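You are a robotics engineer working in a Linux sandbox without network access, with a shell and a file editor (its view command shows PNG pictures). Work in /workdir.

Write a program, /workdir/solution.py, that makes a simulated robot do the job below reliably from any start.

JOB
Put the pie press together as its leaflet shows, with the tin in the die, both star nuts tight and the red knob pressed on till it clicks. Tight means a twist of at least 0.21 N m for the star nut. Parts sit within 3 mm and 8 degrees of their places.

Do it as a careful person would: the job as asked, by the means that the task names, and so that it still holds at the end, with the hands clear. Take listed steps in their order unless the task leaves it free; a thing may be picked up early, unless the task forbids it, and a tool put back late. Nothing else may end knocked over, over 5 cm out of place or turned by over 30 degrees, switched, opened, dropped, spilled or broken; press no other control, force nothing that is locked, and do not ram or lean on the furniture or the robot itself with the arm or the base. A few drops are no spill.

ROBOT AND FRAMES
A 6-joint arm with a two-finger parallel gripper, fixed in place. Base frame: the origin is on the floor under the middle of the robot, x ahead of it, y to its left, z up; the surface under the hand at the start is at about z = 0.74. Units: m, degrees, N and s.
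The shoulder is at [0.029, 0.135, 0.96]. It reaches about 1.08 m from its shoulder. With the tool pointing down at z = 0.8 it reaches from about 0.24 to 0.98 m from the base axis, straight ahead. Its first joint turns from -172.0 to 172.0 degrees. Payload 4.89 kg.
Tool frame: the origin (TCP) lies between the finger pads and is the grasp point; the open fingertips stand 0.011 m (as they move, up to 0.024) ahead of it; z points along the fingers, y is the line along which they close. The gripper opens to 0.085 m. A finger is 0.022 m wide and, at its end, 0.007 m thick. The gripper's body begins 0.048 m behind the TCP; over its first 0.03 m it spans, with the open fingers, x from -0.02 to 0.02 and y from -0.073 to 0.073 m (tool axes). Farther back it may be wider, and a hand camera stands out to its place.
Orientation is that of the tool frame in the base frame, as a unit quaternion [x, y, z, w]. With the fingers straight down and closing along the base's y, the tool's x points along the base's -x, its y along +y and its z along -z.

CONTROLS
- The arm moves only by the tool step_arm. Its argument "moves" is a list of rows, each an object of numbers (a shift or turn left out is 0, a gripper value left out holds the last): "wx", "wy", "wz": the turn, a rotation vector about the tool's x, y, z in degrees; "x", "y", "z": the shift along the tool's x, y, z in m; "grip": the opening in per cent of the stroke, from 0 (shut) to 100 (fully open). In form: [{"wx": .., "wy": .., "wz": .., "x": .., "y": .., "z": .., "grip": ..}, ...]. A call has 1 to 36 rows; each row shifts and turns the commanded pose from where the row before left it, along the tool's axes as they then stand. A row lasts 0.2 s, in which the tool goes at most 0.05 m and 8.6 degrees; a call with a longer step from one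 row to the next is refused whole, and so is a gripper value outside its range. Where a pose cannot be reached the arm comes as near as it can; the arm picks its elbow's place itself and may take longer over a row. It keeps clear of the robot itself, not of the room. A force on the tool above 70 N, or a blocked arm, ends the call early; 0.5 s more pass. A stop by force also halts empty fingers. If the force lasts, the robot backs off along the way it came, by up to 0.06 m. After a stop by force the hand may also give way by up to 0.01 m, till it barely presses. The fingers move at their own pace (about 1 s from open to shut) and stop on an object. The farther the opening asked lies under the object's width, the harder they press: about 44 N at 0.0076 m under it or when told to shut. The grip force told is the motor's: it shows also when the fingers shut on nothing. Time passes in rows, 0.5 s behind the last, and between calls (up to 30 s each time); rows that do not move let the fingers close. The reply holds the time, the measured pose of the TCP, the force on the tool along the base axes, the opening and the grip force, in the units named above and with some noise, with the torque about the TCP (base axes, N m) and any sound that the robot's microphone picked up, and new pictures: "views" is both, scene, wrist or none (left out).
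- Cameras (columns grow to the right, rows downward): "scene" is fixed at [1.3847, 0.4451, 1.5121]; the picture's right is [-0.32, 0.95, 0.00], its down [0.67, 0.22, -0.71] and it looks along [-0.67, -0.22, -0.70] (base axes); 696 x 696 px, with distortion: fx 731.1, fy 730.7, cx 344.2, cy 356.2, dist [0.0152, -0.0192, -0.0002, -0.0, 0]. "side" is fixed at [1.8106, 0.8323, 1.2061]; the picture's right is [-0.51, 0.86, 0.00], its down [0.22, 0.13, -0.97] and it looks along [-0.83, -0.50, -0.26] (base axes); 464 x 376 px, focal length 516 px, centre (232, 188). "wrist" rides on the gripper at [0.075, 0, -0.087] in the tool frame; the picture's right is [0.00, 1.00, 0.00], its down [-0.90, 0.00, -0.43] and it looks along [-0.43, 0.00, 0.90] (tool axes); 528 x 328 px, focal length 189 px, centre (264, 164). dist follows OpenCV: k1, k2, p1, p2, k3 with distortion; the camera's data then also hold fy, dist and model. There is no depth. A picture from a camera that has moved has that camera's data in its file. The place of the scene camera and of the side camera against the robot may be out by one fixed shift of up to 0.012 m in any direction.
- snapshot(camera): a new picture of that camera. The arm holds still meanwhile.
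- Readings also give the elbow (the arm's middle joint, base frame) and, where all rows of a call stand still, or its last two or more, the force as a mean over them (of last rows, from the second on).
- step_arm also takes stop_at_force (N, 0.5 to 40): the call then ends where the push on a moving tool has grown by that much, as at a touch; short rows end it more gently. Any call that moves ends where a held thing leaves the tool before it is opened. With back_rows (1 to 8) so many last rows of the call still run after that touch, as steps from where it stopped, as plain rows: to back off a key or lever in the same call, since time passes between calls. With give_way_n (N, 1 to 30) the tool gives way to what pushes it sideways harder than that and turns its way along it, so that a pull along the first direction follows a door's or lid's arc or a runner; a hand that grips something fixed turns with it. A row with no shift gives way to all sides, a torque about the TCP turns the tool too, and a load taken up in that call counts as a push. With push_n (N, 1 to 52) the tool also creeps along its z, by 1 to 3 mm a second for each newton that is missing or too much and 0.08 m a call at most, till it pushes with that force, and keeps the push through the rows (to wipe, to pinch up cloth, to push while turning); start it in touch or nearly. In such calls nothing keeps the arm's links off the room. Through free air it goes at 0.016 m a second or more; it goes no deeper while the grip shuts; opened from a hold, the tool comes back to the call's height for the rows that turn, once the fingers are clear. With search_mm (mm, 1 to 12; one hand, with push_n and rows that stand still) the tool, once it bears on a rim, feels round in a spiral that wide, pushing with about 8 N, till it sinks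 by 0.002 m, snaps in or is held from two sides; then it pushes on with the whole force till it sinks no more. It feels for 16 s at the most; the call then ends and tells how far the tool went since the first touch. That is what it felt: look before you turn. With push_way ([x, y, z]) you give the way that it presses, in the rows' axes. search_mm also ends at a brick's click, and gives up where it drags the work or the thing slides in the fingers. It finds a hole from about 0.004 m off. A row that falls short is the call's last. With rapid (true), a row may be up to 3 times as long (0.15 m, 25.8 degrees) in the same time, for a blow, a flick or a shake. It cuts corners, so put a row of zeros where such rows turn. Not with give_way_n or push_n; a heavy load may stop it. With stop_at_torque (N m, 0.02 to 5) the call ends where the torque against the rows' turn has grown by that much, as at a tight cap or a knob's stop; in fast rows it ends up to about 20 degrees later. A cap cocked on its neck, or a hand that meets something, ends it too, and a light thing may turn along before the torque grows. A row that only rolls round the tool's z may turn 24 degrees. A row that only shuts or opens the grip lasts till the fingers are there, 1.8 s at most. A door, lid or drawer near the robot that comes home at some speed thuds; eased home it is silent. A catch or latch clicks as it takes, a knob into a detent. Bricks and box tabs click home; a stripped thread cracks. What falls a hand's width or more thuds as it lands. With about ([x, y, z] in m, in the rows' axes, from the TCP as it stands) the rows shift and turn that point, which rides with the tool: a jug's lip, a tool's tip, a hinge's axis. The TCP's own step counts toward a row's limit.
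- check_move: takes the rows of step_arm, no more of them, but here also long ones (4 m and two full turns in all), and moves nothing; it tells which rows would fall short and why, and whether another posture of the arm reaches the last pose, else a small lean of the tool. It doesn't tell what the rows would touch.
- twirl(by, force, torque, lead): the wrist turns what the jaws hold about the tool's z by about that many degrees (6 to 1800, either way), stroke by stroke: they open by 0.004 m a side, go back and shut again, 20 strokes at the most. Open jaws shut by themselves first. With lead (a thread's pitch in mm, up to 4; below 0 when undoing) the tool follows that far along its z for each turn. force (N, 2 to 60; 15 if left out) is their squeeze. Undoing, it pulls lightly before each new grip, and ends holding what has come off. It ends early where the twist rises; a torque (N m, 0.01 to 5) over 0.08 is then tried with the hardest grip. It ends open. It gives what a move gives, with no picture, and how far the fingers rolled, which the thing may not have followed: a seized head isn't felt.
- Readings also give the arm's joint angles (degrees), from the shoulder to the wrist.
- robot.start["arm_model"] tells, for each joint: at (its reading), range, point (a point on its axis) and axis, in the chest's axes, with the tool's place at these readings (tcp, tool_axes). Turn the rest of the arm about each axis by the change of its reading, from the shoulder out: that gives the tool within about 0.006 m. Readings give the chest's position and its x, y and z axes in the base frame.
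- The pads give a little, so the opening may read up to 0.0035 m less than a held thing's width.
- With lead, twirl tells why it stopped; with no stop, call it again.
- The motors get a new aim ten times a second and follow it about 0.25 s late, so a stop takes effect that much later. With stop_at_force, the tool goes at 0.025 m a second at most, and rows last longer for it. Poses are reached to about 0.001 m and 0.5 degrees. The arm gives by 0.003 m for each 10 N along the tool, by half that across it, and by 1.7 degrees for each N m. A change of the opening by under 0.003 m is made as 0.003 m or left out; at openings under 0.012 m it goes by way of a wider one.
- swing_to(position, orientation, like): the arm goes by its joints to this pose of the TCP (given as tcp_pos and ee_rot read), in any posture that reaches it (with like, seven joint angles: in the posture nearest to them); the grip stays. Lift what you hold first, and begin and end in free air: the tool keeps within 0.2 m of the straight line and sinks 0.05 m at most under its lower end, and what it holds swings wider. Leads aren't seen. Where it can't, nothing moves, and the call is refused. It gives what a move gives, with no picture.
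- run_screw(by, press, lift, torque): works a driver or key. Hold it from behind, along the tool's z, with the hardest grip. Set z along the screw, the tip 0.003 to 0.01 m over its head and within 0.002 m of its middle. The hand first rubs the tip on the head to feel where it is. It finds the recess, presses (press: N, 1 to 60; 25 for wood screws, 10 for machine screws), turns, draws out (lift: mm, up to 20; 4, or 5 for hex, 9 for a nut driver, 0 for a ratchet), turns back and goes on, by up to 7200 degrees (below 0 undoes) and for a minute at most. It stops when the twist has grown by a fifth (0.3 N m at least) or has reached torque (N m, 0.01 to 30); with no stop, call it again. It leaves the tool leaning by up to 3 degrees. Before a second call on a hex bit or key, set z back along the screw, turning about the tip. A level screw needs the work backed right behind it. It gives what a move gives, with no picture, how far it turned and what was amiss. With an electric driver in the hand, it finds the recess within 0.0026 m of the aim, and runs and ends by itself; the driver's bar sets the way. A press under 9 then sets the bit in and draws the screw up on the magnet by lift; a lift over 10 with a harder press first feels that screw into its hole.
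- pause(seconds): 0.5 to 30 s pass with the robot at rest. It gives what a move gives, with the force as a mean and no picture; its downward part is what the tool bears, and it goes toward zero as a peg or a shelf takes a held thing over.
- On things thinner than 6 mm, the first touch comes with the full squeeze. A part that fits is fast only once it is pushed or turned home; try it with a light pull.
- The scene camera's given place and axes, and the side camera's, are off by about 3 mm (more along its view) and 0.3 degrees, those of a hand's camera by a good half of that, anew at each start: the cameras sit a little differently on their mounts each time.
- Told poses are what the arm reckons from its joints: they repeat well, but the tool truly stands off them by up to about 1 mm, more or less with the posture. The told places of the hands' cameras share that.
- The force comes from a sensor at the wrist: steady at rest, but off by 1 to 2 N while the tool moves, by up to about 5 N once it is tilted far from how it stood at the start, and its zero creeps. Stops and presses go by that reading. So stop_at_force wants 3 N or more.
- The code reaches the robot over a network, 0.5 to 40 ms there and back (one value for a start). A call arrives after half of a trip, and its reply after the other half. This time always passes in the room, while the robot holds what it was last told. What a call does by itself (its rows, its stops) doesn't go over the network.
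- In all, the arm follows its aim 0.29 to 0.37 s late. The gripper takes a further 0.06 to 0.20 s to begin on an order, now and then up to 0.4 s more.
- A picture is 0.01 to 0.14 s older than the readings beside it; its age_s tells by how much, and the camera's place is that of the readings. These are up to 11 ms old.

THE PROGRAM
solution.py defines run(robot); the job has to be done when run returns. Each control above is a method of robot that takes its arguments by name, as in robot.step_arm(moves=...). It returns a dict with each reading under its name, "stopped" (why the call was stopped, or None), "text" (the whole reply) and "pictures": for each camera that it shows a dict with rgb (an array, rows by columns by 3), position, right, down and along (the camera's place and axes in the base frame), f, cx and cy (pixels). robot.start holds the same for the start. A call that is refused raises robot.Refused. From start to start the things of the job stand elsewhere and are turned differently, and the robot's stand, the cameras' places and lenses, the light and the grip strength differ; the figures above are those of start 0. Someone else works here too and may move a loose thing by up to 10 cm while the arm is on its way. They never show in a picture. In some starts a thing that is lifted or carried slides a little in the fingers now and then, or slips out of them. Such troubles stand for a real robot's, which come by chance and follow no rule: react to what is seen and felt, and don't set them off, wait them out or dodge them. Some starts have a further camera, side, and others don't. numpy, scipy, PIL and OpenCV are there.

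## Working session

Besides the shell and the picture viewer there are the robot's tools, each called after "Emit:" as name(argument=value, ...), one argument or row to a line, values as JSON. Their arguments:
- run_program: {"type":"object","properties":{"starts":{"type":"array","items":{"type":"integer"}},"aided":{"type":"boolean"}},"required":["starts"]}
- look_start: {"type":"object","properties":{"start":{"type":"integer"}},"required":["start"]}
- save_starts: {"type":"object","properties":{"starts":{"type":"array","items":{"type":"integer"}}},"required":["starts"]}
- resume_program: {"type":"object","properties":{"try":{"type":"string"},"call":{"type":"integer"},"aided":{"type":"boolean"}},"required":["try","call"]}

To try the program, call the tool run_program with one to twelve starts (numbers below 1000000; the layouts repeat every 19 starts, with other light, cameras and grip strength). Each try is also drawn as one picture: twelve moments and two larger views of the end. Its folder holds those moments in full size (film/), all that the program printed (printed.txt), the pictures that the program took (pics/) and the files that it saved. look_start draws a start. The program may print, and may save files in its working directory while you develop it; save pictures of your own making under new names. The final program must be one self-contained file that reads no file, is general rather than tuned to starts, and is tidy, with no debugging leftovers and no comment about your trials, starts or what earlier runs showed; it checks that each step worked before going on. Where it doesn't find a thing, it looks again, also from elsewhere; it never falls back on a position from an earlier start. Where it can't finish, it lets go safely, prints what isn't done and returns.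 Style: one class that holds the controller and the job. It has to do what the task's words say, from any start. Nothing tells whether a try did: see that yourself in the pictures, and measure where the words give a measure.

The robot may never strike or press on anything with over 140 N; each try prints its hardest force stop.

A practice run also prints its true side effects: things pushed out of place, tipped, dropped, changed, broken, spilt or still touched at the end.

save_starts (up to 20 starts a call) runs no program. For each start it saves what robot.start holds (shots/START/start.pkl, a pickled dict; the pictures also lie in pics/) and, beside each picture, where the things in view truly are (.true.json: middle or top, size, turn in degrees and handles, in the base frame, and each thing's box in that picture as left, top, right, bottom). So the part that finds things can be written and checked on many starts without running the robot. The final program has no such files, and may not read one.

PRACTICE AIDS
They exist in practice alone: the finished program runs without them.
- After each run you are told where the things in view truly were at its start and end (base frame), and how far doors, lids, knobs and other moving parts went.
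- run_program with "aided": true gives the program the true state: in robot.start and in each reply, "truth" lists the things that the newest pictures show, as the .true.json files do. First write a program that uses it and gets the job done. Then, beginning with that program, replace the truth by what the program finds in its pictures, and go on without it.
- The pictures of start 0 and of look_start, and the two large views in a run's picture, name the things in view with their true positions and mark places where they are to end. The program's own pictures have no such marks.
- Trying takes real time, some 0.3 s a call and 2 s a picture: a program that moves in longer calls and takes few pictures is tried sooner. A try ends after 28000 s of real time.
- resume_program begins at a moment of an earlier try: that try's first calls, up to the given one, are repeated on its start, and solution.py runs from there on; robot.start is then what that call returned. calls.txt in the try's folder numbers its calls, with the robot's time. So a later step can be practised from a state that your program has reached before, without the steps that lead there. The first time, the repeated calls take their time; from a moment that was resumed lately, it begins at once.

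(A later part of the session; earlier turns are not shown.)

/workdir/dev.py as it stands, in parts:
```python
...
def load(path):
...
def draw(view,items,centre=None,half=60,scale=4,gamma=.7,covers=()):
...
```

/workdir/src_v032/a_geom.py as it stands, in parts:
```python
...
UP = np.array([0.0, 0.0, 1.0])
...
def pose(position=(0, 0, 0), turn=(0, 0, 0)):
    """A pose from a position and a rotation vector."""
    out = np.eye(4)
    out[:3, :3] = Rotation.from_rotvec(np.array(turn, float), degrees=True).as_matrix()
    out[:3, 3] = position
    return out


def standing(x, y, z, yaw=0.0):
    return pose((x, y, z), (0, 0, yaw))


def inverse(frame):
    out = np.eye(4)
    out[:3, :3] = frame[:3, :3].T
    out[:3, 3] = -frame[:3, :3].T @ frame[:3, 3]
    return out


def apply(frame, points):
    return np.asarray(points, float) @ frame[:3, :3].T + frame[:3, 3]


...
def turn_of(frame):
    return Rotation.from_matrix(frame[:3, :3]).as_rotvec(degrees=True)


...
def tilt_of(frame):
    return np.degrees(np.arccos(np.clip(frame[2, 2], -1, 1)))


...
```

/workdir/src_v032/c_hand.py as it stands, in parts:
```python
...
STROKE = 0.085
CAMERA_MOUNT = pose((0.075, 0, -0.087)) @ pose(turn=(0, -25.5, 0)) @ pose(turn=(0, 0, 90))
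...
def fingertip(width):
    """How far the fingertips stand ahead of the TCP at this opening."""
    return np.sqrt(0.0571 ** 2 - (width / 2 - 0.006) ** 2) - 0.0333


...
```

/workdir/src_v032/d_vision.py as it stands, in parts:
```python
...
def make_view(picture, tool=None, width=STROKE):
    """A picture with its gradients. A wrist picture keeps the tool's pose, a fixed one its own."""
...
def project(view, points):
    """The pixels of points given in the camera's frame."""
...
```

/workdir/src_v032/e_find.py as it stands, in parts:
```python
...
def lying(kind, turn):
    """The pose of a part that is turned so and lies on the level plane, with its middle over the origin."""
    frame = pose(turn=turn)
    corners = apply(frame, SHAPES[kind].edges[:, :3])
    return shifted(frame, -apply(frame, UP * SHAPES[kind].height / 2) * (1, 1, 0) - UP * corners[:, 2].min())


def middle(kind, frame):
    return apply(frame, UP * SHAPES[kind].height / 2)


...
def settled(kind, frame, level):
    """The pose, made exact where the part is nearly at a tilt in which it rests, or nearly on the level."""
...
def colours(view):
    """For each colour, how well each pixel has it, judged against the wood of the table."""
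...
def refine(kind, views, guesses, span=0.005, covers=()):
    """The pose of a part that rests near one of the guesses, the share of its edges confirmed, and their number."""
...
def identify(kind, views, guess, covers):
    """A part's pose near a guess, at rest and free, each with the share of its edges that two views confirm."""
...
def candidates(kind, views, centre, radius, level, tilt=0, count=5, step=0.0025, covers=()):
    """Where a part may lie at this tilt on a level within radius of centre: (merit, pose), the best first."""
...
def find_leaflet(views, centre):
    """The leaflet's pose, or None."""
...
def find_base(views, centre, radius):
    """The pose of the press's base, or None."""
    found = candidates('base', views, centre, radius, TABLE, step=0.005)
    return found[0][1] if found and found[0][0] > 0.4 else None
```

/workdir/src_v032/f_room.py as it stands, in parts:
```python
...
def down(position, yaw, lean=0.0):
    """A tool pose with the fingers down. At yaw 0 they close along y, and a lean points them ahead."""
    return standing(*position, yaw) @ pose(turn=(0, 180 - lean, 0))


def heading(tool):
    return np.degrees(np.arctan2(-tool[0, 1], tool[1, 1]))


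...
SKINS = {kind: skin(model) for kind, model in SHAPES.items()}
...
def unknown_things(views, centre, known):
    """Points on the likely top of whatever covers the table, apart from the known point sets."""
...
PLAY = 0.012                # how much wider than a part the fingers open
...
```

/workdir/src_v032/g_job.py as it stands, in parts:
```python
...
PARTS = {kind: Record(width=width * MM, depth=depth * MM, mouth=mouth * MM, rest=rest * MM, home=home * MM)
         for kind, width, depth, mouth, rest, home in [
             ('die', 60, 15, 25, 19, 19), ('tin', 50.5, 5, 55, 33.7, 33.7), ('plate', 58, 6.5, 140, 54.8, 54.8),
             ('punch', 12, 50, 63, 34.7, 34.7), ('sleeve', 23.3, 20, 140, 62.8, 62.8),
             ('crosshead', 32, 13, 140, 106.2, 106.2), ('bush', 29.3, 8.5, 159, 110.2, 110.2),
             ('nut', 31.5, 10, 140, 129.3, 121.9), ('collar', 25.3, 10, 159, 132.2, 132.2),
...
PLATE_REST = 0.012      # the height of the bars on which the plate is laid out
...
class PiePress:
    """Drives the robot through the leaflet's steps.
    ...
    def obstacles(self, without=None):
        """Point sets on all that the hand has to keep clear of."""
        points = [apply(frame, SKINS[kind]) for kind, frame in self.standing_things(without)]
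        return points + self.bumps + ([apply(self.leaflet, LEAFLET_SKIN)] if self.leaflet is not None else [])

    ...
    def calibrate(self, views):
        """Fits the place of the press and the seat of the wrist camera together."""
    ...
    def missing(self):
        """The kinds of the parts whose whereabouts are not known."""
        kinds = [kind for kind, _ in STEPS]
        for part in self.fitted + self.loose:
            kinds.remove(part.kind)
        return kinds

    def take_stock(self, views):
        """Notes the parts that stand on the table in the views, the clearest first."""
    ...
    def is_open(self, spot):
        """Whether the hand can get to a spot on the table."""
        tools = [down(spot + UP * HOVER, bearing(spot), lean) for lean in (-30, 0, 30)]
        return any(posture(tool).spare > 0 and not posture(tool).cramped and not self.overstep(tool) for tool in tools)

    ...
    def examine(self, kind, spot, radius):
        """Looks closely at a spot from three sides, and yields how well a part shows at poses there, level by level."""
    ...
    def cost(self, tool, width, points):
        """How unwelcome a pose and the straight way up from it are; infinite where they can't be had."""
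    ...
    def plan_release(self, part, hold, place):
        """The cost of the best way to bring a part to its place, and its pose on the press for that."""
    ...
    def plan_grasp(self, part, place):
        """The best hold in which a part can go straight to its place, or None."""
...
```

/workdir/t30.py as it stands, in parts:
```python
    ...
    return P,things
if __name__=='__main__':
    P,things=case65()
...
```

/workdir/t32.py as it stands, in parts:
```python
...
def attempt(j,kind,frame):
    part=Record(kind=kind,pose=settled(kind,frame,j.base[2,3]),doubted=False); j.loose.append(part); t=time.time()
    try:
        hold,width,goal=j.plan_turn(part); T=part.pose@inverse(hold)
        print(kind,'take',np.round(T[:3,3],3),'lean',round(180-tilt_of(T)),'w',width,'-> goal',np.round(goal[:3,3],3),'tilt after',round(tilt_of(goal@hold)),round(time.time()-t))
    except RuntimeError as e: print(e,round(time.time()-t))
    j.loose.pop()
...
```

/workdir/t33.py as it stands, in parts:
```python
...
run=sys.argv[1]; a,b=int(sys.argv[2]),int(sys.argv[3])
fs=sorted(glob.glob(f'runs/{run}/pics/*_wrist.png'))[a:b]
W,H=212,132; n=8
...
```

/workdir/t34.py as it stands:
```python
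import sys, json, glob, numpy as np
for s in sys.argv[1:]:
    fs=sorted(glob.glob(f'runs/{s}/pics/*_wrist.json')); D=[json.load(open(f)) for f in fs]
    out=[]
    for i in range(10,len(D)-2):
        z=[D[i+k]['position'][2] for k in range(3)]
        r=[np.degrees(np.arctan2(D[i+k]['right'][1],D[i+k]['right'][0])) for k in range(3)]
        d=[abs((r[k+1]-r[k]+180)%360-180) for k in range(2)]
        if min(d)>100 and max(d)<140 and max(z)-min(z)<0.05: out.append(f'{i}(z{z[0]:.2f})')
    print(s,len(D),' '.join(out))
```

View /workdir/v/sheet.png

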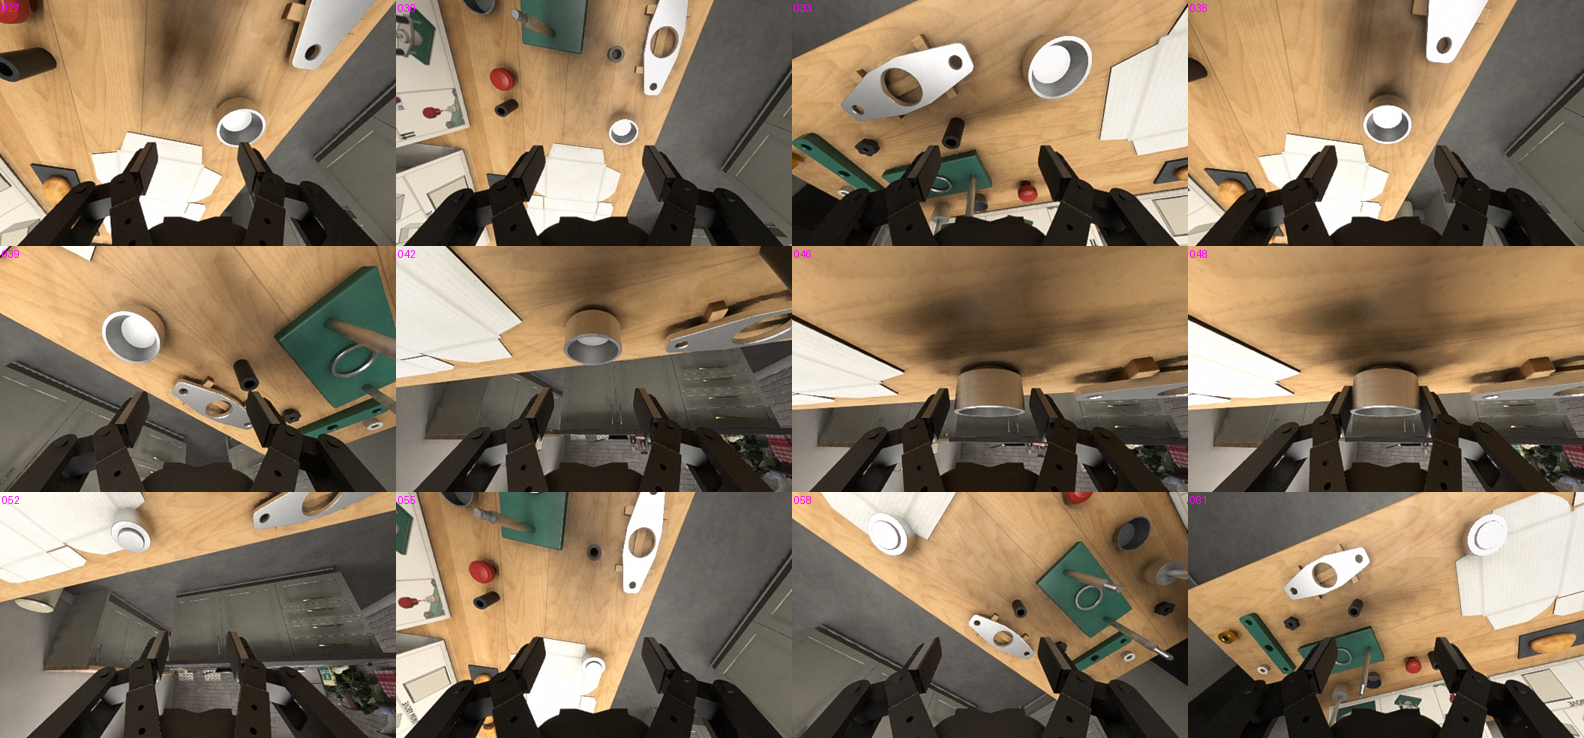

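```bash
cd /workdir; cat t30.py | head -30; cat > t50.py <<'EOF'
from dev import *
import json
from PIL import Image
def pics(run):
    out={}
    for f in sorted(glob.glob(f'runs/{run}/pics/*_wrist.png')):
        d=json.load(open(f.replace('.png','.json'))); d['rgb']=np.array(Image.open(f).convert('RGB')); out[int(f[-13:-10])]=d
    return out
def view(d,mount=CAMERA_MOUNT,width=STROKE):
    d=dict(d); d.setdefault('f',d.get('focal_px')); v=make_view(d,None,width); v.tool=v.camera@inverse(CAMERA_MOUNT); v.camera=v.tool@mount; return v
def job150():
    P=pics('032_start150'); j=PiePress.__new__(PiePress); j.held=None; j.bumps=[]; j.fitted=[]; j.loose=[]
    V=[view(P[i]) for i in (2,5,8,10,13,16,19,21,24)]
    j.base=find_base(V[:3],np.array([.742,.171,.74]),.3); j.leaflet=find_leaflet(V[:3],j.base[:3,3]); j.calibrate(V); j.take_stock(V)
    bars=[apply(p.pose,SKINS['plate'])-UP*PLATE_REST for p in j.loose if p.kind=='plate']
    j.unknown=np.vstack([unknown_things(V,j.base[:3,3],j.obstacles())]+bars)
    j.bench=[p.pose[:2,3] for p in j.loose]+list(apply(j.base,SKINS['base'])[::50,:2])
    j.loose=[p for p in j.loose if p.kind!='die']
    return j,P
if __name__=='__main__':
    j,P=job150(); print(j.missing())
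    W=[view(P[i],j.mount) for i in (33,36,39)]; j.tool=W[-1].tool; j.look_round=lambda *a:W
    found=next(j.examine('die',np.array([.965,.32,.76]),.04)); print([(round(s,2),np.round(F[:3,3],3),round(tilt_of(F),1)) for s,F in found])
    F=settled('die',max(found,key=lambda r:r[0])[1],j.base[2,3]); part=Record(kind='die',pose=F,doubted=False); j.loose.append(part)
    place=standing(0,0,PARTS['die'].rest); h=j.plan_grasp(part,place); print(h is not None and (np.round(turn_of(h)), heading(F@inverse(h)),180-tilt_of(F@inverse(h))))
    facts=PARTS['die']; pts=np.vstack(j.obstacles(part))
    for lean in (0,10,15,20,25,30,35,40):
        tool=down((0,0,.036-.015),0,lean)@pose((0,0,-fingertip(facts.width)))
        c=[j.cost(F@pose(turn=(0,0,y))@tool,facts.width+PLAY,pts) for y in range(0,360,15)]
        print(lean,'release %.1f'%j.plan_release(part,inverse(tool),place)[0],'pick %.1f'%min(c),15*np.argmin(c), np.round(c[:7],1))
EOF
python3 t50.py
```

```text
from dev import *
import json
def pics(run, mount):
    out={}
    for f in sorted(glob.glob(f'runs/{run}/pics/*wrist.json')):
        d=json.load(open(f)); d['rgb']=cv2.imread(f[:-4]+'png')[:,:,::-1]
        v=make_view(d); v.tool=v.camera@inverse(CAMERA_MOUNT); v.raw=d['rgb']; out[int(f.split('/')[-1][:3])]=v
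    return out
def case65():
    W=views_of('024_start65'); P=pics('023_start65',None)
    ref=[w for w in W if len(w.d['things'])==12][0]
    k=sorted(P); off=np.mean([P[a].tool[:3,3]-w.tool[:3,3] for a,w in zip(k[1:10],W[:9])],0)
    for v in P.values(): v.tool=shifted(v.tool,-off); v.camera=v.tool@W[-1].d['mount']
    things=[w for w in W if w.d['held'] and w.d['held'][0]=='punch'][0].d['things']
    return P,things
if __name__=='__main__':
    P,things=case65()
    ims=[draw(P[i],[(SHAPES[k],f) for k,f in things],centre=np.array([.63,.05,.76]),half=75,scale=3) for i in (111,113,116)]
    cv2.imwrite('v/a.png',np.hstack(ims))
    V=[P[i] for i in (111,113,116)]
    for tilt in LIES['punch']: print(tilt,[(round(m,2),np.round(middle('punch',f),3).tolist()) for m,f in candidates('punch',V,things[0][1][:3,3],.6,.74,tilt)])
['die']
[(np.float64(0.84), array([0.968, 0.325, 0.74 ]), np.float64(0.0)), (np.float64(0.8), array([0.968, 0.325, 0.74 ]), np.float64(0.1)), (np.float64(0.22), array([0.981, 0.31 , 0.77 ]), np.float64(90.0)), (np.float64(0.3), array([0.973, 0.323, 0.776]), np.float64(180.0)), (np.float64(0.31), array([0.974, 0.322, 0.781]), np.float64(167.5))]
(array([  88., -115.,  -32.]), np.float64(74.99999999921853), np.float64(40.0))
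0 release 3.9 pick inf 0 [inf inf inf inf inf inf inf]
10 release 7.4 pick inf 0 [inf inf inf inf inf inf inf]
15 release inf pick 0.8 15 [1.8 0.8 1.1 2.6 inf inf inf]
20 release inf pick 0.0 15 [0.1 0.  0.2 0.4 1.3 inf inf]
25 release inf pick 0.0 15 [0.1 0.  0.2 0.4 0.6 3.4 inf]
30 release 27.2 pick 0.1 0 [0.1 5.1 5.3 0.4 0.6 1.2 inf]
35 release 14.2 pick 0.3 345 [1.4 inf inf 0.5 0.6 1.2 inf]
40 release 6.3 pick 1.2 75 [ 8.3  inf  inf  8.3 35.1  1.2  inf]
```

```bash
cd /workdir; cat > t51.py <<'EOF'
from t50 import *
from t32 import attempt
j,P=job150(); c=np.array([1.081,.324,.761])
W=[view(P[i],j.mount) for i in (55,58,61,72,75,78)]
print('open',j.is_open(c*(1,1,0)+(0,0,.74)),j.is_open(c+(0,0,.015)))
here=np.array([.9,.28,.94])
for n in (1,2,3,5,6):
    print(n,[(tilt,round(float(m),2),np.round(middle('die',f),3).tolist()) for tilt in (0,180) for m,f in candidates('die',W[:n],c,.05,.7403,tilt)[:1]])
F=standing(1.081,.324,.7435)@lying('die',(0,180,0))
print([(round(s,2),np.round(middle('die',f),3),round(tilt_of(f))) for s,f in identify('die',W[:3],F,[])])
print(refine('die',[W[1],W[2],W[4]],[F],.006)[1:])
attempt(j,'die',F)
cv2.imwrite('v/a.png',np.vstack([np.hstack([draw(w,[],centre=c,half=40,scale=3,gamma=1) for w in W]),np.hstack([cv2.cvtColor(cv2.warpAffine((colours(w)['grey']*255).astype(np.uint8),np.array([[3,0,-3*o[0]],[0,3,-3*o[1]]]),(240,240)),cv2.COLOR_GRAY2BGR) for w in W for o in [project(w,apply(inverse(w.camera),c))-40]])]))
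EOF
python3 t51.py
```

```text
open False False
1 [(0, 0.34, [1.075, 0.324, 0.758]), (180, 0.48, [1.082, 0.326, 0.758])]
2 [(0, 0.31, [1.075, 0.324, 0.758]), (180, 0.56, [1.082, 0.326, 0.758])]
3 [(0, 0.24, [1.075, 0.325, 0.758]), (180, 0.52, [1.082, 0.326, 0.758])]
5 [(0, 0.32, [1.078, 0.322, 0.758]), (180, 0.56, [1.082, 0.326, 0.758])]
6 [(0, 0.31, [1.078, 0.322, 0.758]), (180, 0.56, [1.082, 0.326, 0.758])]
[(np.float64(0.57), array([1.081, 0.325, 0.762]), 180), (np.float64(0.63), array([1.082, 0.325, 0.761]), 175)]
(np.float64(0.5908251250628191), 633)
the die lies where the hand cannot take it 1
```

View /workdir/v/a.png

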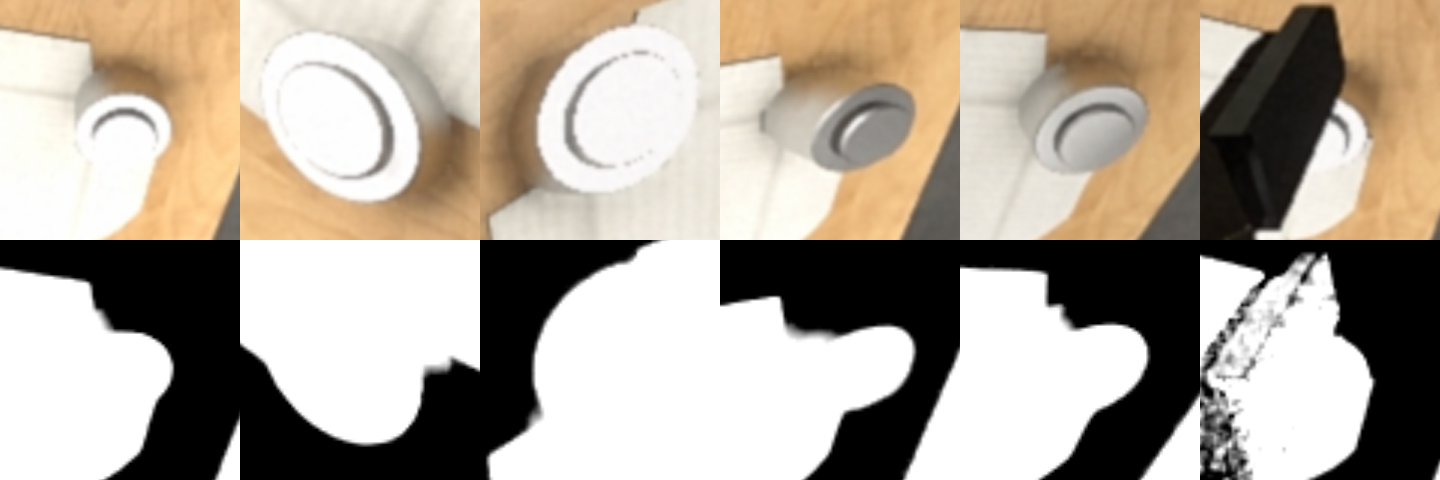

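```bash
cd /workdir; python3 t34.py $(for s in 142 143 144 145 146 147 148 149 151 152 153; do echo 032_start$s; done); cmp solution.py solution_v032.py && echo same
```

```text
032_start142 77 
032_start143 77 
032_start144 81 
032_start145 91 11(z0.90) 15(z0.90) 16(z0.90) 78(z0.89) 79(z0.91)
032_start146 77 
032_start147 76 
032_start148 81 12(z0.92)
032_start149 77 
032_start151 76 
032_start152 76 
032_start153 83 18(z0.91)
same
```

View /workdir/runs/032_start145/film.png

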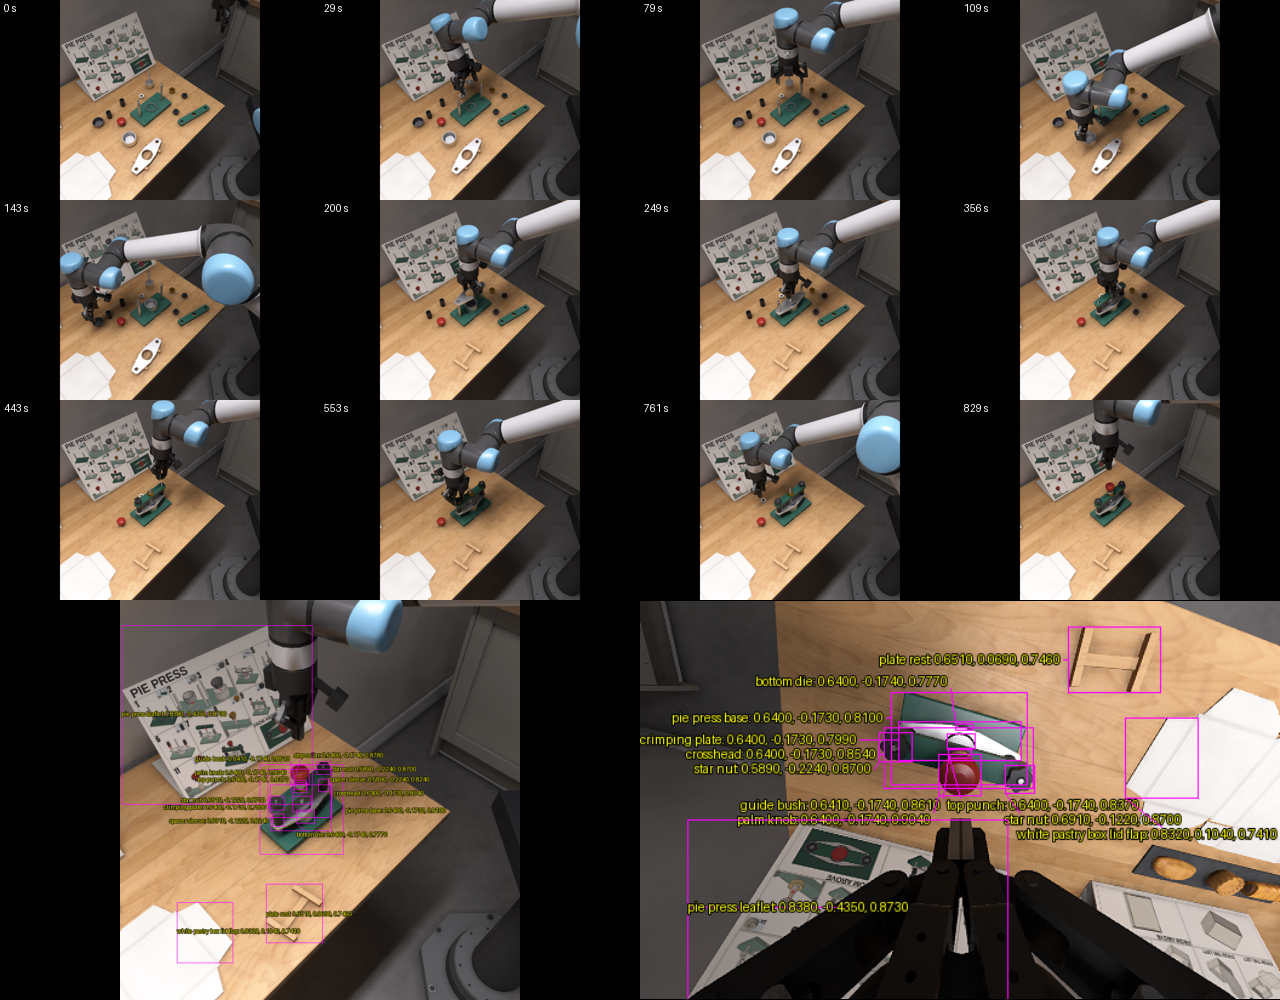

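```bash
cd /workdir; cat > t52.py <<'EOF'
import glob,sys
from PIL import Image, ImageDraw
rows=[a.split(':') for a in sys.argv[1:]]; W,H=200,124
sheet=Image.new('RGB',(W*9,H*len(rows)))
for r,(run,a) in enumerate(rows):
    fs=sorted(glob.glob(f'runs/{run}/pics/*_wrist.png'))[int(a):int(a)+9]
    for k,f in enumerate(fs):
        im=Image.open(f).convert('RGB').resize((W,H),Image.LANCZOS); ImageDraw.Draw(im).text((2,2),f'{run[-3:]}:{int(a)+k}',fill=(255,0,255)); sheet.paste(im,(W*k,H*r))
sheet.save('v/sheet.png')
EOF
python3 t52.py 032_start145:9 032_start145:73 032_start148:9 032_start153:14 032_start144:62 032_start144:71
```

```text
(no output)
```

View /workdir/v/sheet.png

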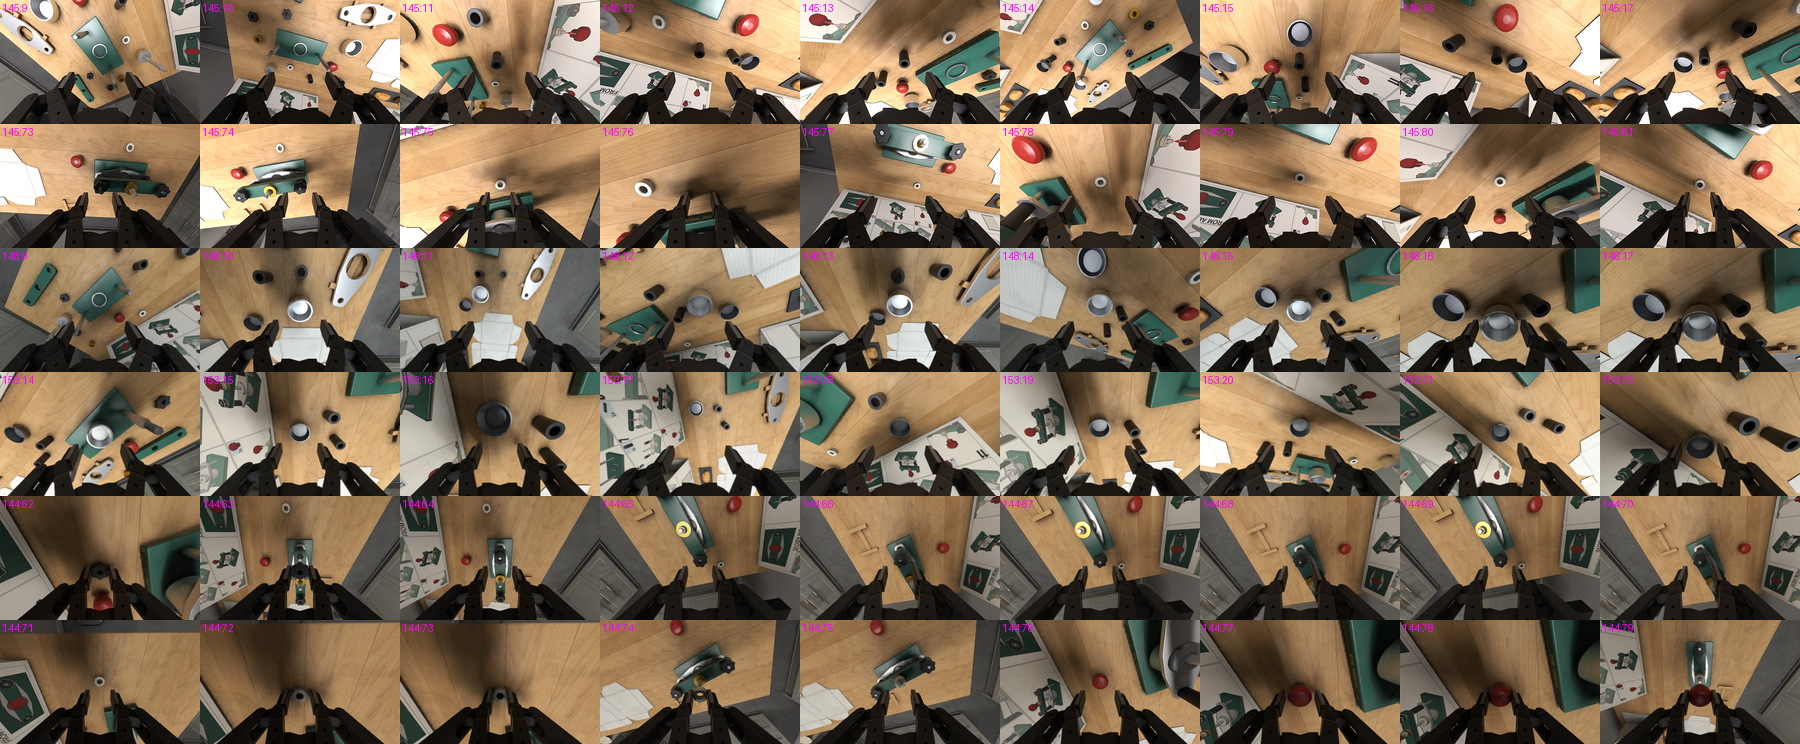

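Emit:
run_program(
  starts=[154,155,156,157,158,159,160],
)

```text
start 154: the program ran to its end; ended at 782 s after 386 calls; force stops 0; side effects: none; picture: runs/033_start154/film.png
truly, at the start (base frame, m): pie press base middle [0.653, 0.114, 0.81], turned 180.0 degrees; bottom die middle [0.737, -0.032, 0.758], turned 15.0 degrees; party pie tin middle [0.846, 0.002, 0.751], turned -140.0 degrees; crimping plate middle [0.863, 0.196, 0.756], turned 170.0 degrees; top punch middle [0.624, -0.021, 0.802], turned -107.0 degrees; crosshead middle [0.495, 0.312, 0.748], turned -178.0 degrees; guide bush middle [0.687, 0.231, 0.751], turned -96.0 degrees; stop collar middle [0.532, -0.069, 0.746], turned -51.0 degrees; spacer sleeve middle [0.832, 0.111, 0.761], turned -140.0 degrees; spacer sleeve middle [0.928, 0.114, 0.761], turned -154.0 degrees; star nut middle [0.481, 0.008, 0.748], turned -56.0 degrees; star nut middle [0.454, 0.156, 0.748], turned 51.0 degrees; palm knob middle [0.588, 0.233, 0.757], turned 102.0 degrees
truly, at the end (base frame, m): pie press base middle [0.653, 0.114, 0.81], turned 180.0 degrees; bottom die middle [0.654, 0.114, 0.777], turned -6.0 degrees; party pie tin middle [0.654, 0.114, 0.784], turned -79.0 degrees; crimping plate middle [0.653, 0.114, 0.799], turned 180.0 degrees; top punch middle [0.654, 0.114, 0.837], turned -92.0 degrees; crosshead middle [0.654, 0.114, 0.854], turned 180.0 degrees; guide bush middle [0.654, 0.115, 0.861], turned -111.0 degrees; stop collar middle [0.654, 0.114, 0.878], turned 38.0 degrees; spacer sleeve middle [0.725, 0.114, 0.824], turned -108.0 degrees; spacer sleeve middle [0.581, 0.115, 0.824], turned -153.0 degrees; star nut middle [0.725, 0.114, 0.87],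 turned -42.0 degrees; star nut middle [0.581, 0.115, 0.87], turned 163.0 degrees; palm knob middle [0.654, 0.114, 0.904], turned 87.0 degrees; plate rest middle [0.863, 0.196, 0.746], turned 170.0 degrees; pie press leaflet middle [0.629, -0.207, 0.873], turned -178.0 degrees
truly, parts that move: white pastry box lid flap turns from 90 (shut) to 0 (open) degrees: 0 at the start, 0 to 0 on the way, 0 at the end; white pastry box lid turns from 90 (shut) to 0 (open) degrees: 0 at the start, 0 to 0 on the way, 0 at the end; white pastry box left lid wing turns from 90 (shut) to 0 (open) degrees: 0 at the start, 0 to 0 on the way, 0 at the end; white pastry box right lid wing turns from 90 (shut) to 0 (open) degrees: 0 at the start, 0 to 0 on the way, 0 at the end
The pie press is put together: both nuts bore 0.38 N m or more, and the knob clicked.

start 155: the program ran to its end; ended at 791 s after 377 calls; force stops 0; side effects: none; picture: runs/033_start155/film.png
truly, at the start (base frame, m): pie press base middle [0.696, 0.067, 0.81], turned -13.0 degrees; bottom die middle [0.906, 0.098, 0.758], turned 95.0 degrees; party pie tin middle [0.944, 0.184, 0.751], turned -45.0 degrees; crimping plate middle [0.807, 0.338, 0.756], turned -168.0 degrees; top punch middle [0.457, -0.065, 0.802], turned -74.0 degrees; crosshead middle [0.576, 0.314, 0.748], turned -169.0 degrees; guide bush middle [0.449, 0.369, 0.751], turned -10.0 degrees; stop collar middle [0.454, 0.259, 0.746], turned 115.0 degrees; spacer sleeve middle [0.859, 0.209, 0.761], turned 140.0 degrees; spacer sleeve middle [0.978, 0.059, 0.761], turned -62.0 degrees; star nut middle [0.525, 0.094, 0.748], turned 64.0 degrees; star nut middle [0.648, 0.21, 0.748], turned -133.0 degrees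; palm knob middle [0.537, 0.183, 0.757], turned -163.0 degrees; pie press leaflet middle [0.739, -0.141, 0.873], turned 178.0 degrees
truly, at the end (base frame, m): pie press base middle [0.696, 0.067, 0.81], turned -13.0 degrees; bottom die middle [0.696, 0.067, 0.777], turned 126.0 degrees; party pie tin middle [0.696, 0.066, 0.784], turned -58.0 degrees; crimping plate middle [0.696, 0.067, 0.799], turned 167.0 degrees; top punch middle [0.696, 0.067, 0.837], turned -57.0 degrees; crosshead middle [0.696, 0.067, 0.854], turned 167.0 degrees; guide bush middle [0.696, 0.067, 0.861], turned 22.0 degrees; stop collar middle [0.696, 0.067, 0.878], turned 103.0 degrees; spacer sleeve middle [0.766, 0.051, 0.824], turned 130.0 degrees; spacer sleeve middle [0.626, 0.083, 0.824], turned -67.0 degrees; star nut middle [0.625, 0.083, 0.87], turned 36.0 degrees; star nut middle [0.766, 0.05, 0.87], turned 170.0 degrees; palm knob middle [0.696, 0.067, 0.904], turned 179.0 degrees; pie press leaflet middle [0.739, -0.141, 0.873], turned 178.0 degrees; plate rest middle [0.807, 0.338, 0.746], turned -168.0 degrees
truly, parts that move: white pastry box lid flap turns from 90 (shut) to 0 (open) degrees: 0 at the start, 0 to 0 on the way, 0 at the end; white pastry box left lid wing turns from 90 (shut) to 0 (open) degrees: 0 at the start, 0 to 0 on the way, 0 at the end; white pastry box lid turns from 90 (shut) to 0 (open) degrees: 0 at the start, 0 to 0 on the way, 0 at the end; white pastry box right lid wing turns from 90 (shut) to 0 (open) degrees: 0 at the start, 0 to 0 on the way, 0 at the end
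The pie press is put together: both nuts bore 0.35 N m or more, and the knob clicked.

start 156: the program ran to its end; ended at 720 s after 376 calls; force stops 0; side effects: none; picture: runs/033_start156/film.png
truly, at the start (base frame, m): pie press base middle [0.607, 0.157, 0.81], turned -171.0 degrees; bottom die middle [0.782, 0.173, 0.758], turned -31.0 degrees; party pie tin middle [0.871, -0.011, 0.751], turned 43.0 degrees; crimping plate middle [0.758, 0.323, 0.756], turned -180.0 degrees; top punch middle [0.435, 0.078, 0.802], turned 61.0 degrees; crosshead middle [0.466, 0.341, 0.748], turned -178.0 degrees; guide bush middle [0.441, 0.257, 0.751], turned -31.0 degrees; stop collar middle [0.514, 0.277, 0.746], turned -86.0 degrees; spacer sleeve middle [0.792, -0.018, 0.761], turned -17.0 degrees; spacer sleeve middle [0.701, 0.012, 0.761], turned -85.0 degrees; star nut middle [0.598, 0.293, 0.748], turned 42.0 degrees; star nut middle [0.593, 0.035, 0.748], turned 69.0 degrees; palm knob middle [0.52, 0.013, 0.757], turned -179.0 degrees; pie press leaflet middle [0.56, -0.158, 0.873], turned 179.0 degrees
truly, at the end (base frame, m): pie press base middle [0.607, 0.157, 0.81], turned -171.0 degrees; bottom die middle [0.607, 0.156, 0.777], turned -37.0 degrees; party pie tin middle [0.607, 0.156, 0.784], turned 65.0 degrees; crimping plate middle [0.607, 0.157, 0.799], turned -171.0 degrees; top punch middle [0.607, 0.157, 0.837], turned 86.0 degrees; crosshead middle [0.607, 0.157, 0.854], turned -171.0 degrees; guide bush middle [0.607, 0.157, 0.861], turned -125.0 degrees; stop collar middle [0.607, 0.157, 0.878], turned -63.0 degrees; spacer sleeve middle [0.678, 0.168, 0.824], turned 8.0 degrees; spacer sleeve middle [0.536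, 0.145, 0.824], turned -77.0 degrees; star nut middle [0.536, 0.146, 0.87], turned -21.0 degrees; star nut middle [0.678, 0.168, 0.87], turned 63.0 degrees; palm knob middle [0.607, 0.157, 0.904], turned -155.0 degrees; plate rest middle [0.758, 0.323, 0.746], turned -180.0 degrees; pie press leaflet middle [0.56, -0.158, 0.873], turned 179.0 degrees; white pastry box lid flap middle [0.912, 0.235, 0.741], turned to 0.0 degrees (shut 90.0, open 0.0)
truly, parts that move: white pastry box lid flap turns from 90 (shut) to 0 (open) degrees: 0 at the start, 0 to 0 on the way, 0 at the end; white pastry box lid turns from 90 (shut) to 0 (open) degrees: 0 at the start, 0 to 0 on the way, 0 at the end; white pastry box left lid wing turns from 90 (shut) to 0 (open) degrees: 0 at the start, 0 to 0 on the way, 0 at the end; white pastry box right lid wing turns from 90 (shut) to 0 (open) degrees: 0 at the start, 0 to 0 on the way, 0 at the end
The pie press is put together: both nuts bore 0.36 N m or more, and the knob clicked.

start 157: the program ran to its end; ended at 747 s after 364 calls; force stops 0; side effects: none; picture: runs/033_start157/film.png
truly, at the start (base frame, m): pie press base middle [0.7, 0.156, 0.81], turned 178.0 degrees; bottom die middle [0.977, -0.04, 0.758], turned 63.0 degrees; party pie tin middle [0.874, -0.014, 0.751], turned 19.0 degrees; crimping plate middle [0.814, 0.275, 0.756], turned -172.0 degrees; top punch middle [0.502, 0.143, 0.802], turned 174.0 degrees; crosshead middle [0.597, 0.275, 0.748], turned -15.0 degrees; guide bush middle [0.52, -0.002, 0.751], turned 163.0 degrees; stop collar middle [0.561, 0.097, 0.746], turned 15.0 degrees; spacer sleeve middle [0.919, 0.2, 0.761], turned 8.0 degrees; spacer sleeve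 middle [0.879, 0.151, 0.761], turned -159.0 degrees; star nut middle [0.468, -0.052, 0.748], turned -85.0 degrees; star nut middle [0.424, 0.039, 0.748], turned 38.0 degrees; palm knob middle [0.752, 0.061, 0.757], turned 6.0 degrees; pie press leaflet middle [0.741, -0.192, 0.873], turned 180.0 degrees
truly, at the end (base frame, m): pie press base middle [0.7, 0.156, 0.81], turned 178.0 degrees; bottom die middle [0.699, 0.155, 0.777], turned 107.0 degrees; party pie tin middle [0.699, 0.156, 0.784], turned 31.0 degrees; crimping plate middle [0.7, 0.156, 0.799], turned 178.0 degrees; top punch middle [0.7, 0.156, 0.837], turned 172.0 degrees; crosshead middle [0.7, 0.155, 0.854], turned -2.0 degrees; guide bush middle [0.7, 0.156, 0.861], turned 88.0 degrees; stop collar middle [0.701, 0.155, 0.878], turned 59.0 degrees; spacer sleeve middle [0.771, 0.152, 0.824], turned 4.0 degrees; spacer sleeve middle [0.628, 0.158, 0.824], turned 169.0 degrees; star nut middle [0.772, 0.153, 0.87], turned -114.0 degrees; star nut middle [0.628, 0.159, 0.87], turned 30.0 degrees; palm knob middle [0.7, 0.156, 0.904], turned -86.0 degrees; plate rest middle [0.814, 0.276, 0.746], turned -172.0 degrees; pie press leaflet middle [0.741, -0.192, 0.873], turned 180.0 degrees; white pastry box lid flap middle [1.012, 0.185, 0.741], turned to 0.0 degrees (shut 90.0, open 0.0)
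truly, parts that move: white pastry box lid flap turns from 90 (shut) to 0 (open) degrees: 0 at the start, 0 to 0 on the way, 0 at the end; white pastry box lid turns from 90 (shut) to 0 (open) degrees: 0 at the start, 0 to 0 on the way, 0 at the end; white pastry box left lid wing turns from 90 (shut) to 0 (open) degrees: 0 at the start, 0 to 0 on the way, 0 at the end; white pastry box right lid wing turns from 90 (shut) to 0 (open) degrees: 0 at the start, 0 to 0 on the way, 0 at the end
The pie press is put together: both nuts bore 0.35 N m or more, and the knob clicked.

start 158: the program ran to its end; ended at 710 s after 366 calls; force stops 0; side effects: none; picture: runs/033_start158/film.png
truly, at the start (base frame, m): pie press base middle [0.683, 0.186, 0.81], turned -175.0 degrees; bottom die middle [0.867, 0.218, 0.758], turned -177.0 degrees; party pie tin middle [0.846, 0.056, 0.751], turned 66.0 degrees; crimping plate middle [0.795, 0.33, 0.756], turned -165.0 degrees; top punch middle [0.464, 0.187, 0.802], turned -25.0 degrees; crosshead middle [0.511, 0.33, 0.748], turned 174.0 degrees; guide bush middle [0.539, 0.215, 0.751], turned 148.0 degrees; stop collar middle [0.56, 0.393, 0.746], turned 75.0 degrees; spacer sleeve middle [0.882, 0.157, 0.761], turned -5.0 degrees; spacer sleeve middle [0.588, 0.08, 0.761], turned -83.0 degrees; star nut middle [0.448, 0.094, 0.748], turned -124.0 degrees; star nut middle [0.742, 0.036, 0.748], turned 134.0 degrees; palm knob middle [0.971, 0.039, 0.757], turned -159.0 degrees
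truly, at the end (base frame, m): pie press base middle [0.683, 0.186, 0.81], turned -175.0 degrees; bottom die middle [0.682, 0.186, 0.777], turned -96.0 degrees; party pie tin middle [0.683, 0.186, 0.784], turned 70.0 degrees; crimping plate middle [0.684, 0.186, 0.799], turned -175.0 degrees; top punch middle [0.684, 0.186, 0.837], turned -20.0 degrees; crosshead middle [0.683, 0.186, 0.854], turned -175.0 degrees; guide bush middle [0.684, 0.186, 0.861], turned 167.0 degrees; stop collar middle [0.684, 0.186, 0.878], turned -7.0 degrees; spacer sleeve middle [0.755, 0.191, 0.824], turned 4.0 degrees; spacer sleeve middle [0.611, 0.179, 0.824], turned -78.0 degrees; star nut middle [0.611, 0.18, 0.87], turned -121.0 degrees; star nut middle [0.755, 0.192, 0.87], turned 118.0 degrees; palm knob middle [0.684, 0.186, 0.904], turned -141.0 degrees; plate rest middle [0.795, 0.33, 0.746], turned -165.0 degrees; pie press leaflet middle [0.666, -0.12, 0.873], turned -178.0 degrees; white pastry box lid flap middle [1.012, 0.235, 0.741], turned to 0.0 degrees (shut 90.0, open 0.0)
truly, parts that move: white pastry box lid flap turns from 90 (shut) to 0 (open) degrees: 0 at the start, 0 to 0 on the way, 0 at the end; white pastry box lid turns from 90 (shut) to 0 (open) degrees: 0 at the start, 0 to 0 on the way, 0 at the end; white pastry box left lid wing turns from 90 (shut) to 0 (open) degrees: 0 at the start, 0 to 0 on the way, 0 at the end; white pastry box right lid wing turns from 90 (shut) to 0 (open) degrees: 0 at the start, 0 to 0 on the way, 0 at the end
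The pie press is put together: both nuts bore 0.37 N m or more, and the knob clicked.

start 159: the program ran to its end; ended at 785 s after 384 calls; force stops 0; side effects: none; picture: runs/033_start159/film.png
truly, at the start (base frame, m): pie press base middle [0.477, -0.617, 0.81], turned -11.0 degrees; bottom die middle [0.615, -0.756, 0.758], turned -154.0 degrees; party pie tin middle [0.654, -0.659, 0.751], turned 73.0 degrees; crimping plate middle [0.668, -0.467, 0.756], turned 167.0 degrees; top punch middle [0.255, -0.78, 0.802], turned -13.0 degrees; crosshead middle [0.307, -0.471, 0.748], turned -179.0 degrees; guide bush middle [0.277, -0.538, 0.751], turned 146.0 degrees; stop collar middle [0.528, -0.478, 0.746], turned 179.0 degrees; spacer sleeve middle [0.812, -0.713, 0.761], turned -17.0 degrees; spacer sleeve middle [0.704, -0.57, 0.761], turned -97.0 degrees; star nut middle [0.326, -0.747, 0.748], turned 61.0 degrees; star nut middle [0.529, -0.765, 0.748], turned -55.0 degrees; palm knob middle [0.256, -0.684, 0.757], turned 63.0 degrees; plate rest middle [0.668, -0.467, 0.746], turned 167.0 degrees
truly, at the end (base frame, m): pie press base middle [0.477, -0.615, 0.81], turned -12.0 degrees; bottom die middle [0.477, -0.616, 0.777], turned -151.0 degrees; party pie tin middle [0.478, -0.616, 0.784], turned 59.0 degrees; crimping plate middle [0.477, -0.615, 0.799], turned 168.0 degrees; top punch middle [0.477, -0.616, 0.837], turned 5.0 degrees; crosshead middle [0.477, -0.615, 0.854], turned 168.0 degrees; guide bush middle [0.477, -0.616, 0.861], turned -138.0 degrees; stop collar middle [0.477, -0.616, 0.878], turned 91.0 degrees; spacer sleeve middle [0.406, -0.6, 0.824], turned -50.0 degrees; spacer sleeve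 middle [0.548, -0.63, 0.824], turned -108.0 degrees; star nut middle [0.406, -0.6, 0.87], turned 18.0 degrees; star nut middle [0.547, -0.63, 0.87], turned -77.0 degrees; palm knob middle [0.477, -0.616, 0.904], turned 82.0 degrees; plate rest middle [0.668, -0.467, 0.746], turned 167.0 degrees; pie press leaflet middle [0.546, -0.955, 0.873], turned -177.0 degrees; white pastry box lid flap middle [0.812, -0.565, 0.741], turned to 0.0 degrees (shut 90.0, open 0.0)
truly, parts that move: white pastry box lid flap turns from 90 (shut) to 0 (open) degrees: 0 at the start, 0 to 0 on the way, 0 at the end; white pastry box left lid wing turns from 90 (shut) to 0 (open) degrees: 0 at the start, 0 to 0 on the way, 0 at the end; white pastry box right lid wing turns from 90 (shut) to 0 (open) degrees: 0 at the start, 0 to 0 on the way, 0 at the end; white pastry box lid turns from 90 (shut) to 0 (open) degrees: 0 at the start, 0 to 0 on the way, 0 at the end
The pie press is put together: both nuts bore 0.35 N m or more, and the knob clicked.

start 160: the program ran to its end; ended at 1004 s after 468 calls; force stops 0; side effects: none; picture: runs/033_start160/film.png
truly, at the start (base frame, m): pie press base middle [0.713, 0.184, 0.81], turned -177.0 degrees; bottom die middle [0.999, 0.014, 0.758], turned 155.0 degrees; party pie tin middle [0.885, 0.218, 0.751], turned -158.0 degrees; crimping plate middle [0.796, 0.346, 0.756], turned -169.0 degrees; top punch middle [0.703, 0.022, 0.802], turned 3.0 degrees; crosshead middle [0.544, 0.374, 0.748], turned 171.0 degrees; guide bush middle [0.464, 0.089, 0.751], turned -57.0 degrees; stop collar middle [0.558, 0.195, 0.746], turned 84.0 degrees; spacer sleeve middle [0.559, 0.079, 0.761], turned 46.0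 degrees; spacer sleeve middle [0.787, 0.068, 0.761], turned 135.0 degrees; star nut middle [0.439, 0.289, 0.748], turned -87.0 degrees; star nut middle [0.552, 0.012, 0.748], turned 146.0 degrees; palm knob middle [0.726, 0.085, 0.757], turned -73.0 degrees
truly, at the end (base frame, m): pie press base middle [0.713, 0.184, 0.81], turned -177.0 degrees; bottom die middle [0.712, 0.183, 0.777], turned -116.0 degrees; party pie tin middle [0.713, 0.184, 0.784], turned -142.0 degrees; crimping plate middle [0.713, 0.184, 0.799], turned -178.0 degrees; top punch middle [0.713, 0.184, 0.837], turned 20.0 degrees; crosshead middle [0.713, 0.183, 0.854], turned -177.0 degrees; guide bush middle [0.713, 0.184, 0.861], turned -13.0 degrees; stop collar middle [0.713, 0.184, 0.878], turned 102.0 degrees; spacer sleeve middle [0.642, 0.181, 0.824], turned 49.0 degrees; spacer sleeve middle [0.785, 0.187, 0.824], turned 138.0 degrees; star nut middle [0.785, 0.187, 0.87], turned 105.0 degrees; star nut middle [0.641, 0.181, 0.87], turned 116.0 degrees; palm knob middle [0.713, 0.184, 0.904], turned -115.0 degrees; plate rest middle [0.796, 0.346, 0.746], turned -169.0 degrees; pie press leaflet middle [0.653, -0.141, 0.873], turned -175.0 degrees; white pastry box lid flap middle [1.012, 0.235, 0.741], turned to 0.0 degrees (shut 90.0, open 0.0)
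truly, parts that move: white pastry box lid flap turns from 90 (shut) to 0 (open) degrees: 0 at the start, 0 to 0 on the way, 0 at the end; white pastry box lid turns from 90 (shut) to 0 (open) degrees: 0 at the start, 0 to 0 on the way, 0 at the end; white pastry box left lid wing turns from 90 (shut) to 0 (open) degrees: 0 at the start, 0 to 0 on the way, 0 at the end; white pastry box right lid wing turns from 90 (shut) to 0 (open) degrees: 0 at the start, 0 to 0 on the way, 0 at the end
The pie press is put together: both nuts bore 0.35 N m or more, and the knob clicked.
```

```bash
cd /workdir; python3 t34.py $(for s in 154 155 156 157 158 159 160; do echo 033_start$s; done); cmp solution.py solution_v032.py && echo same
```

```text
033_start154 82 17(z0.91)
033_start155 82 13(z0.92) 14(z0.92)
033_start156 77 
033_start157 76 
033_start158 76 
033_start159 82 18(z0.91)
033_start160 121 44(z1.03) 45(z1.01) 48(z1.06) 51(z0.99) 64(z0.89) 67(z1.06) 70(z0.99) 81(z1.03) 82(z1.06) 85(z0.99)
same
```

```bash
cd /workdir; python3 t52.py 033_start160:38 033_start160:55 033_start160:73 033_start154:13 033_start155:9 033_start159:14
```

```text
(no output)
```

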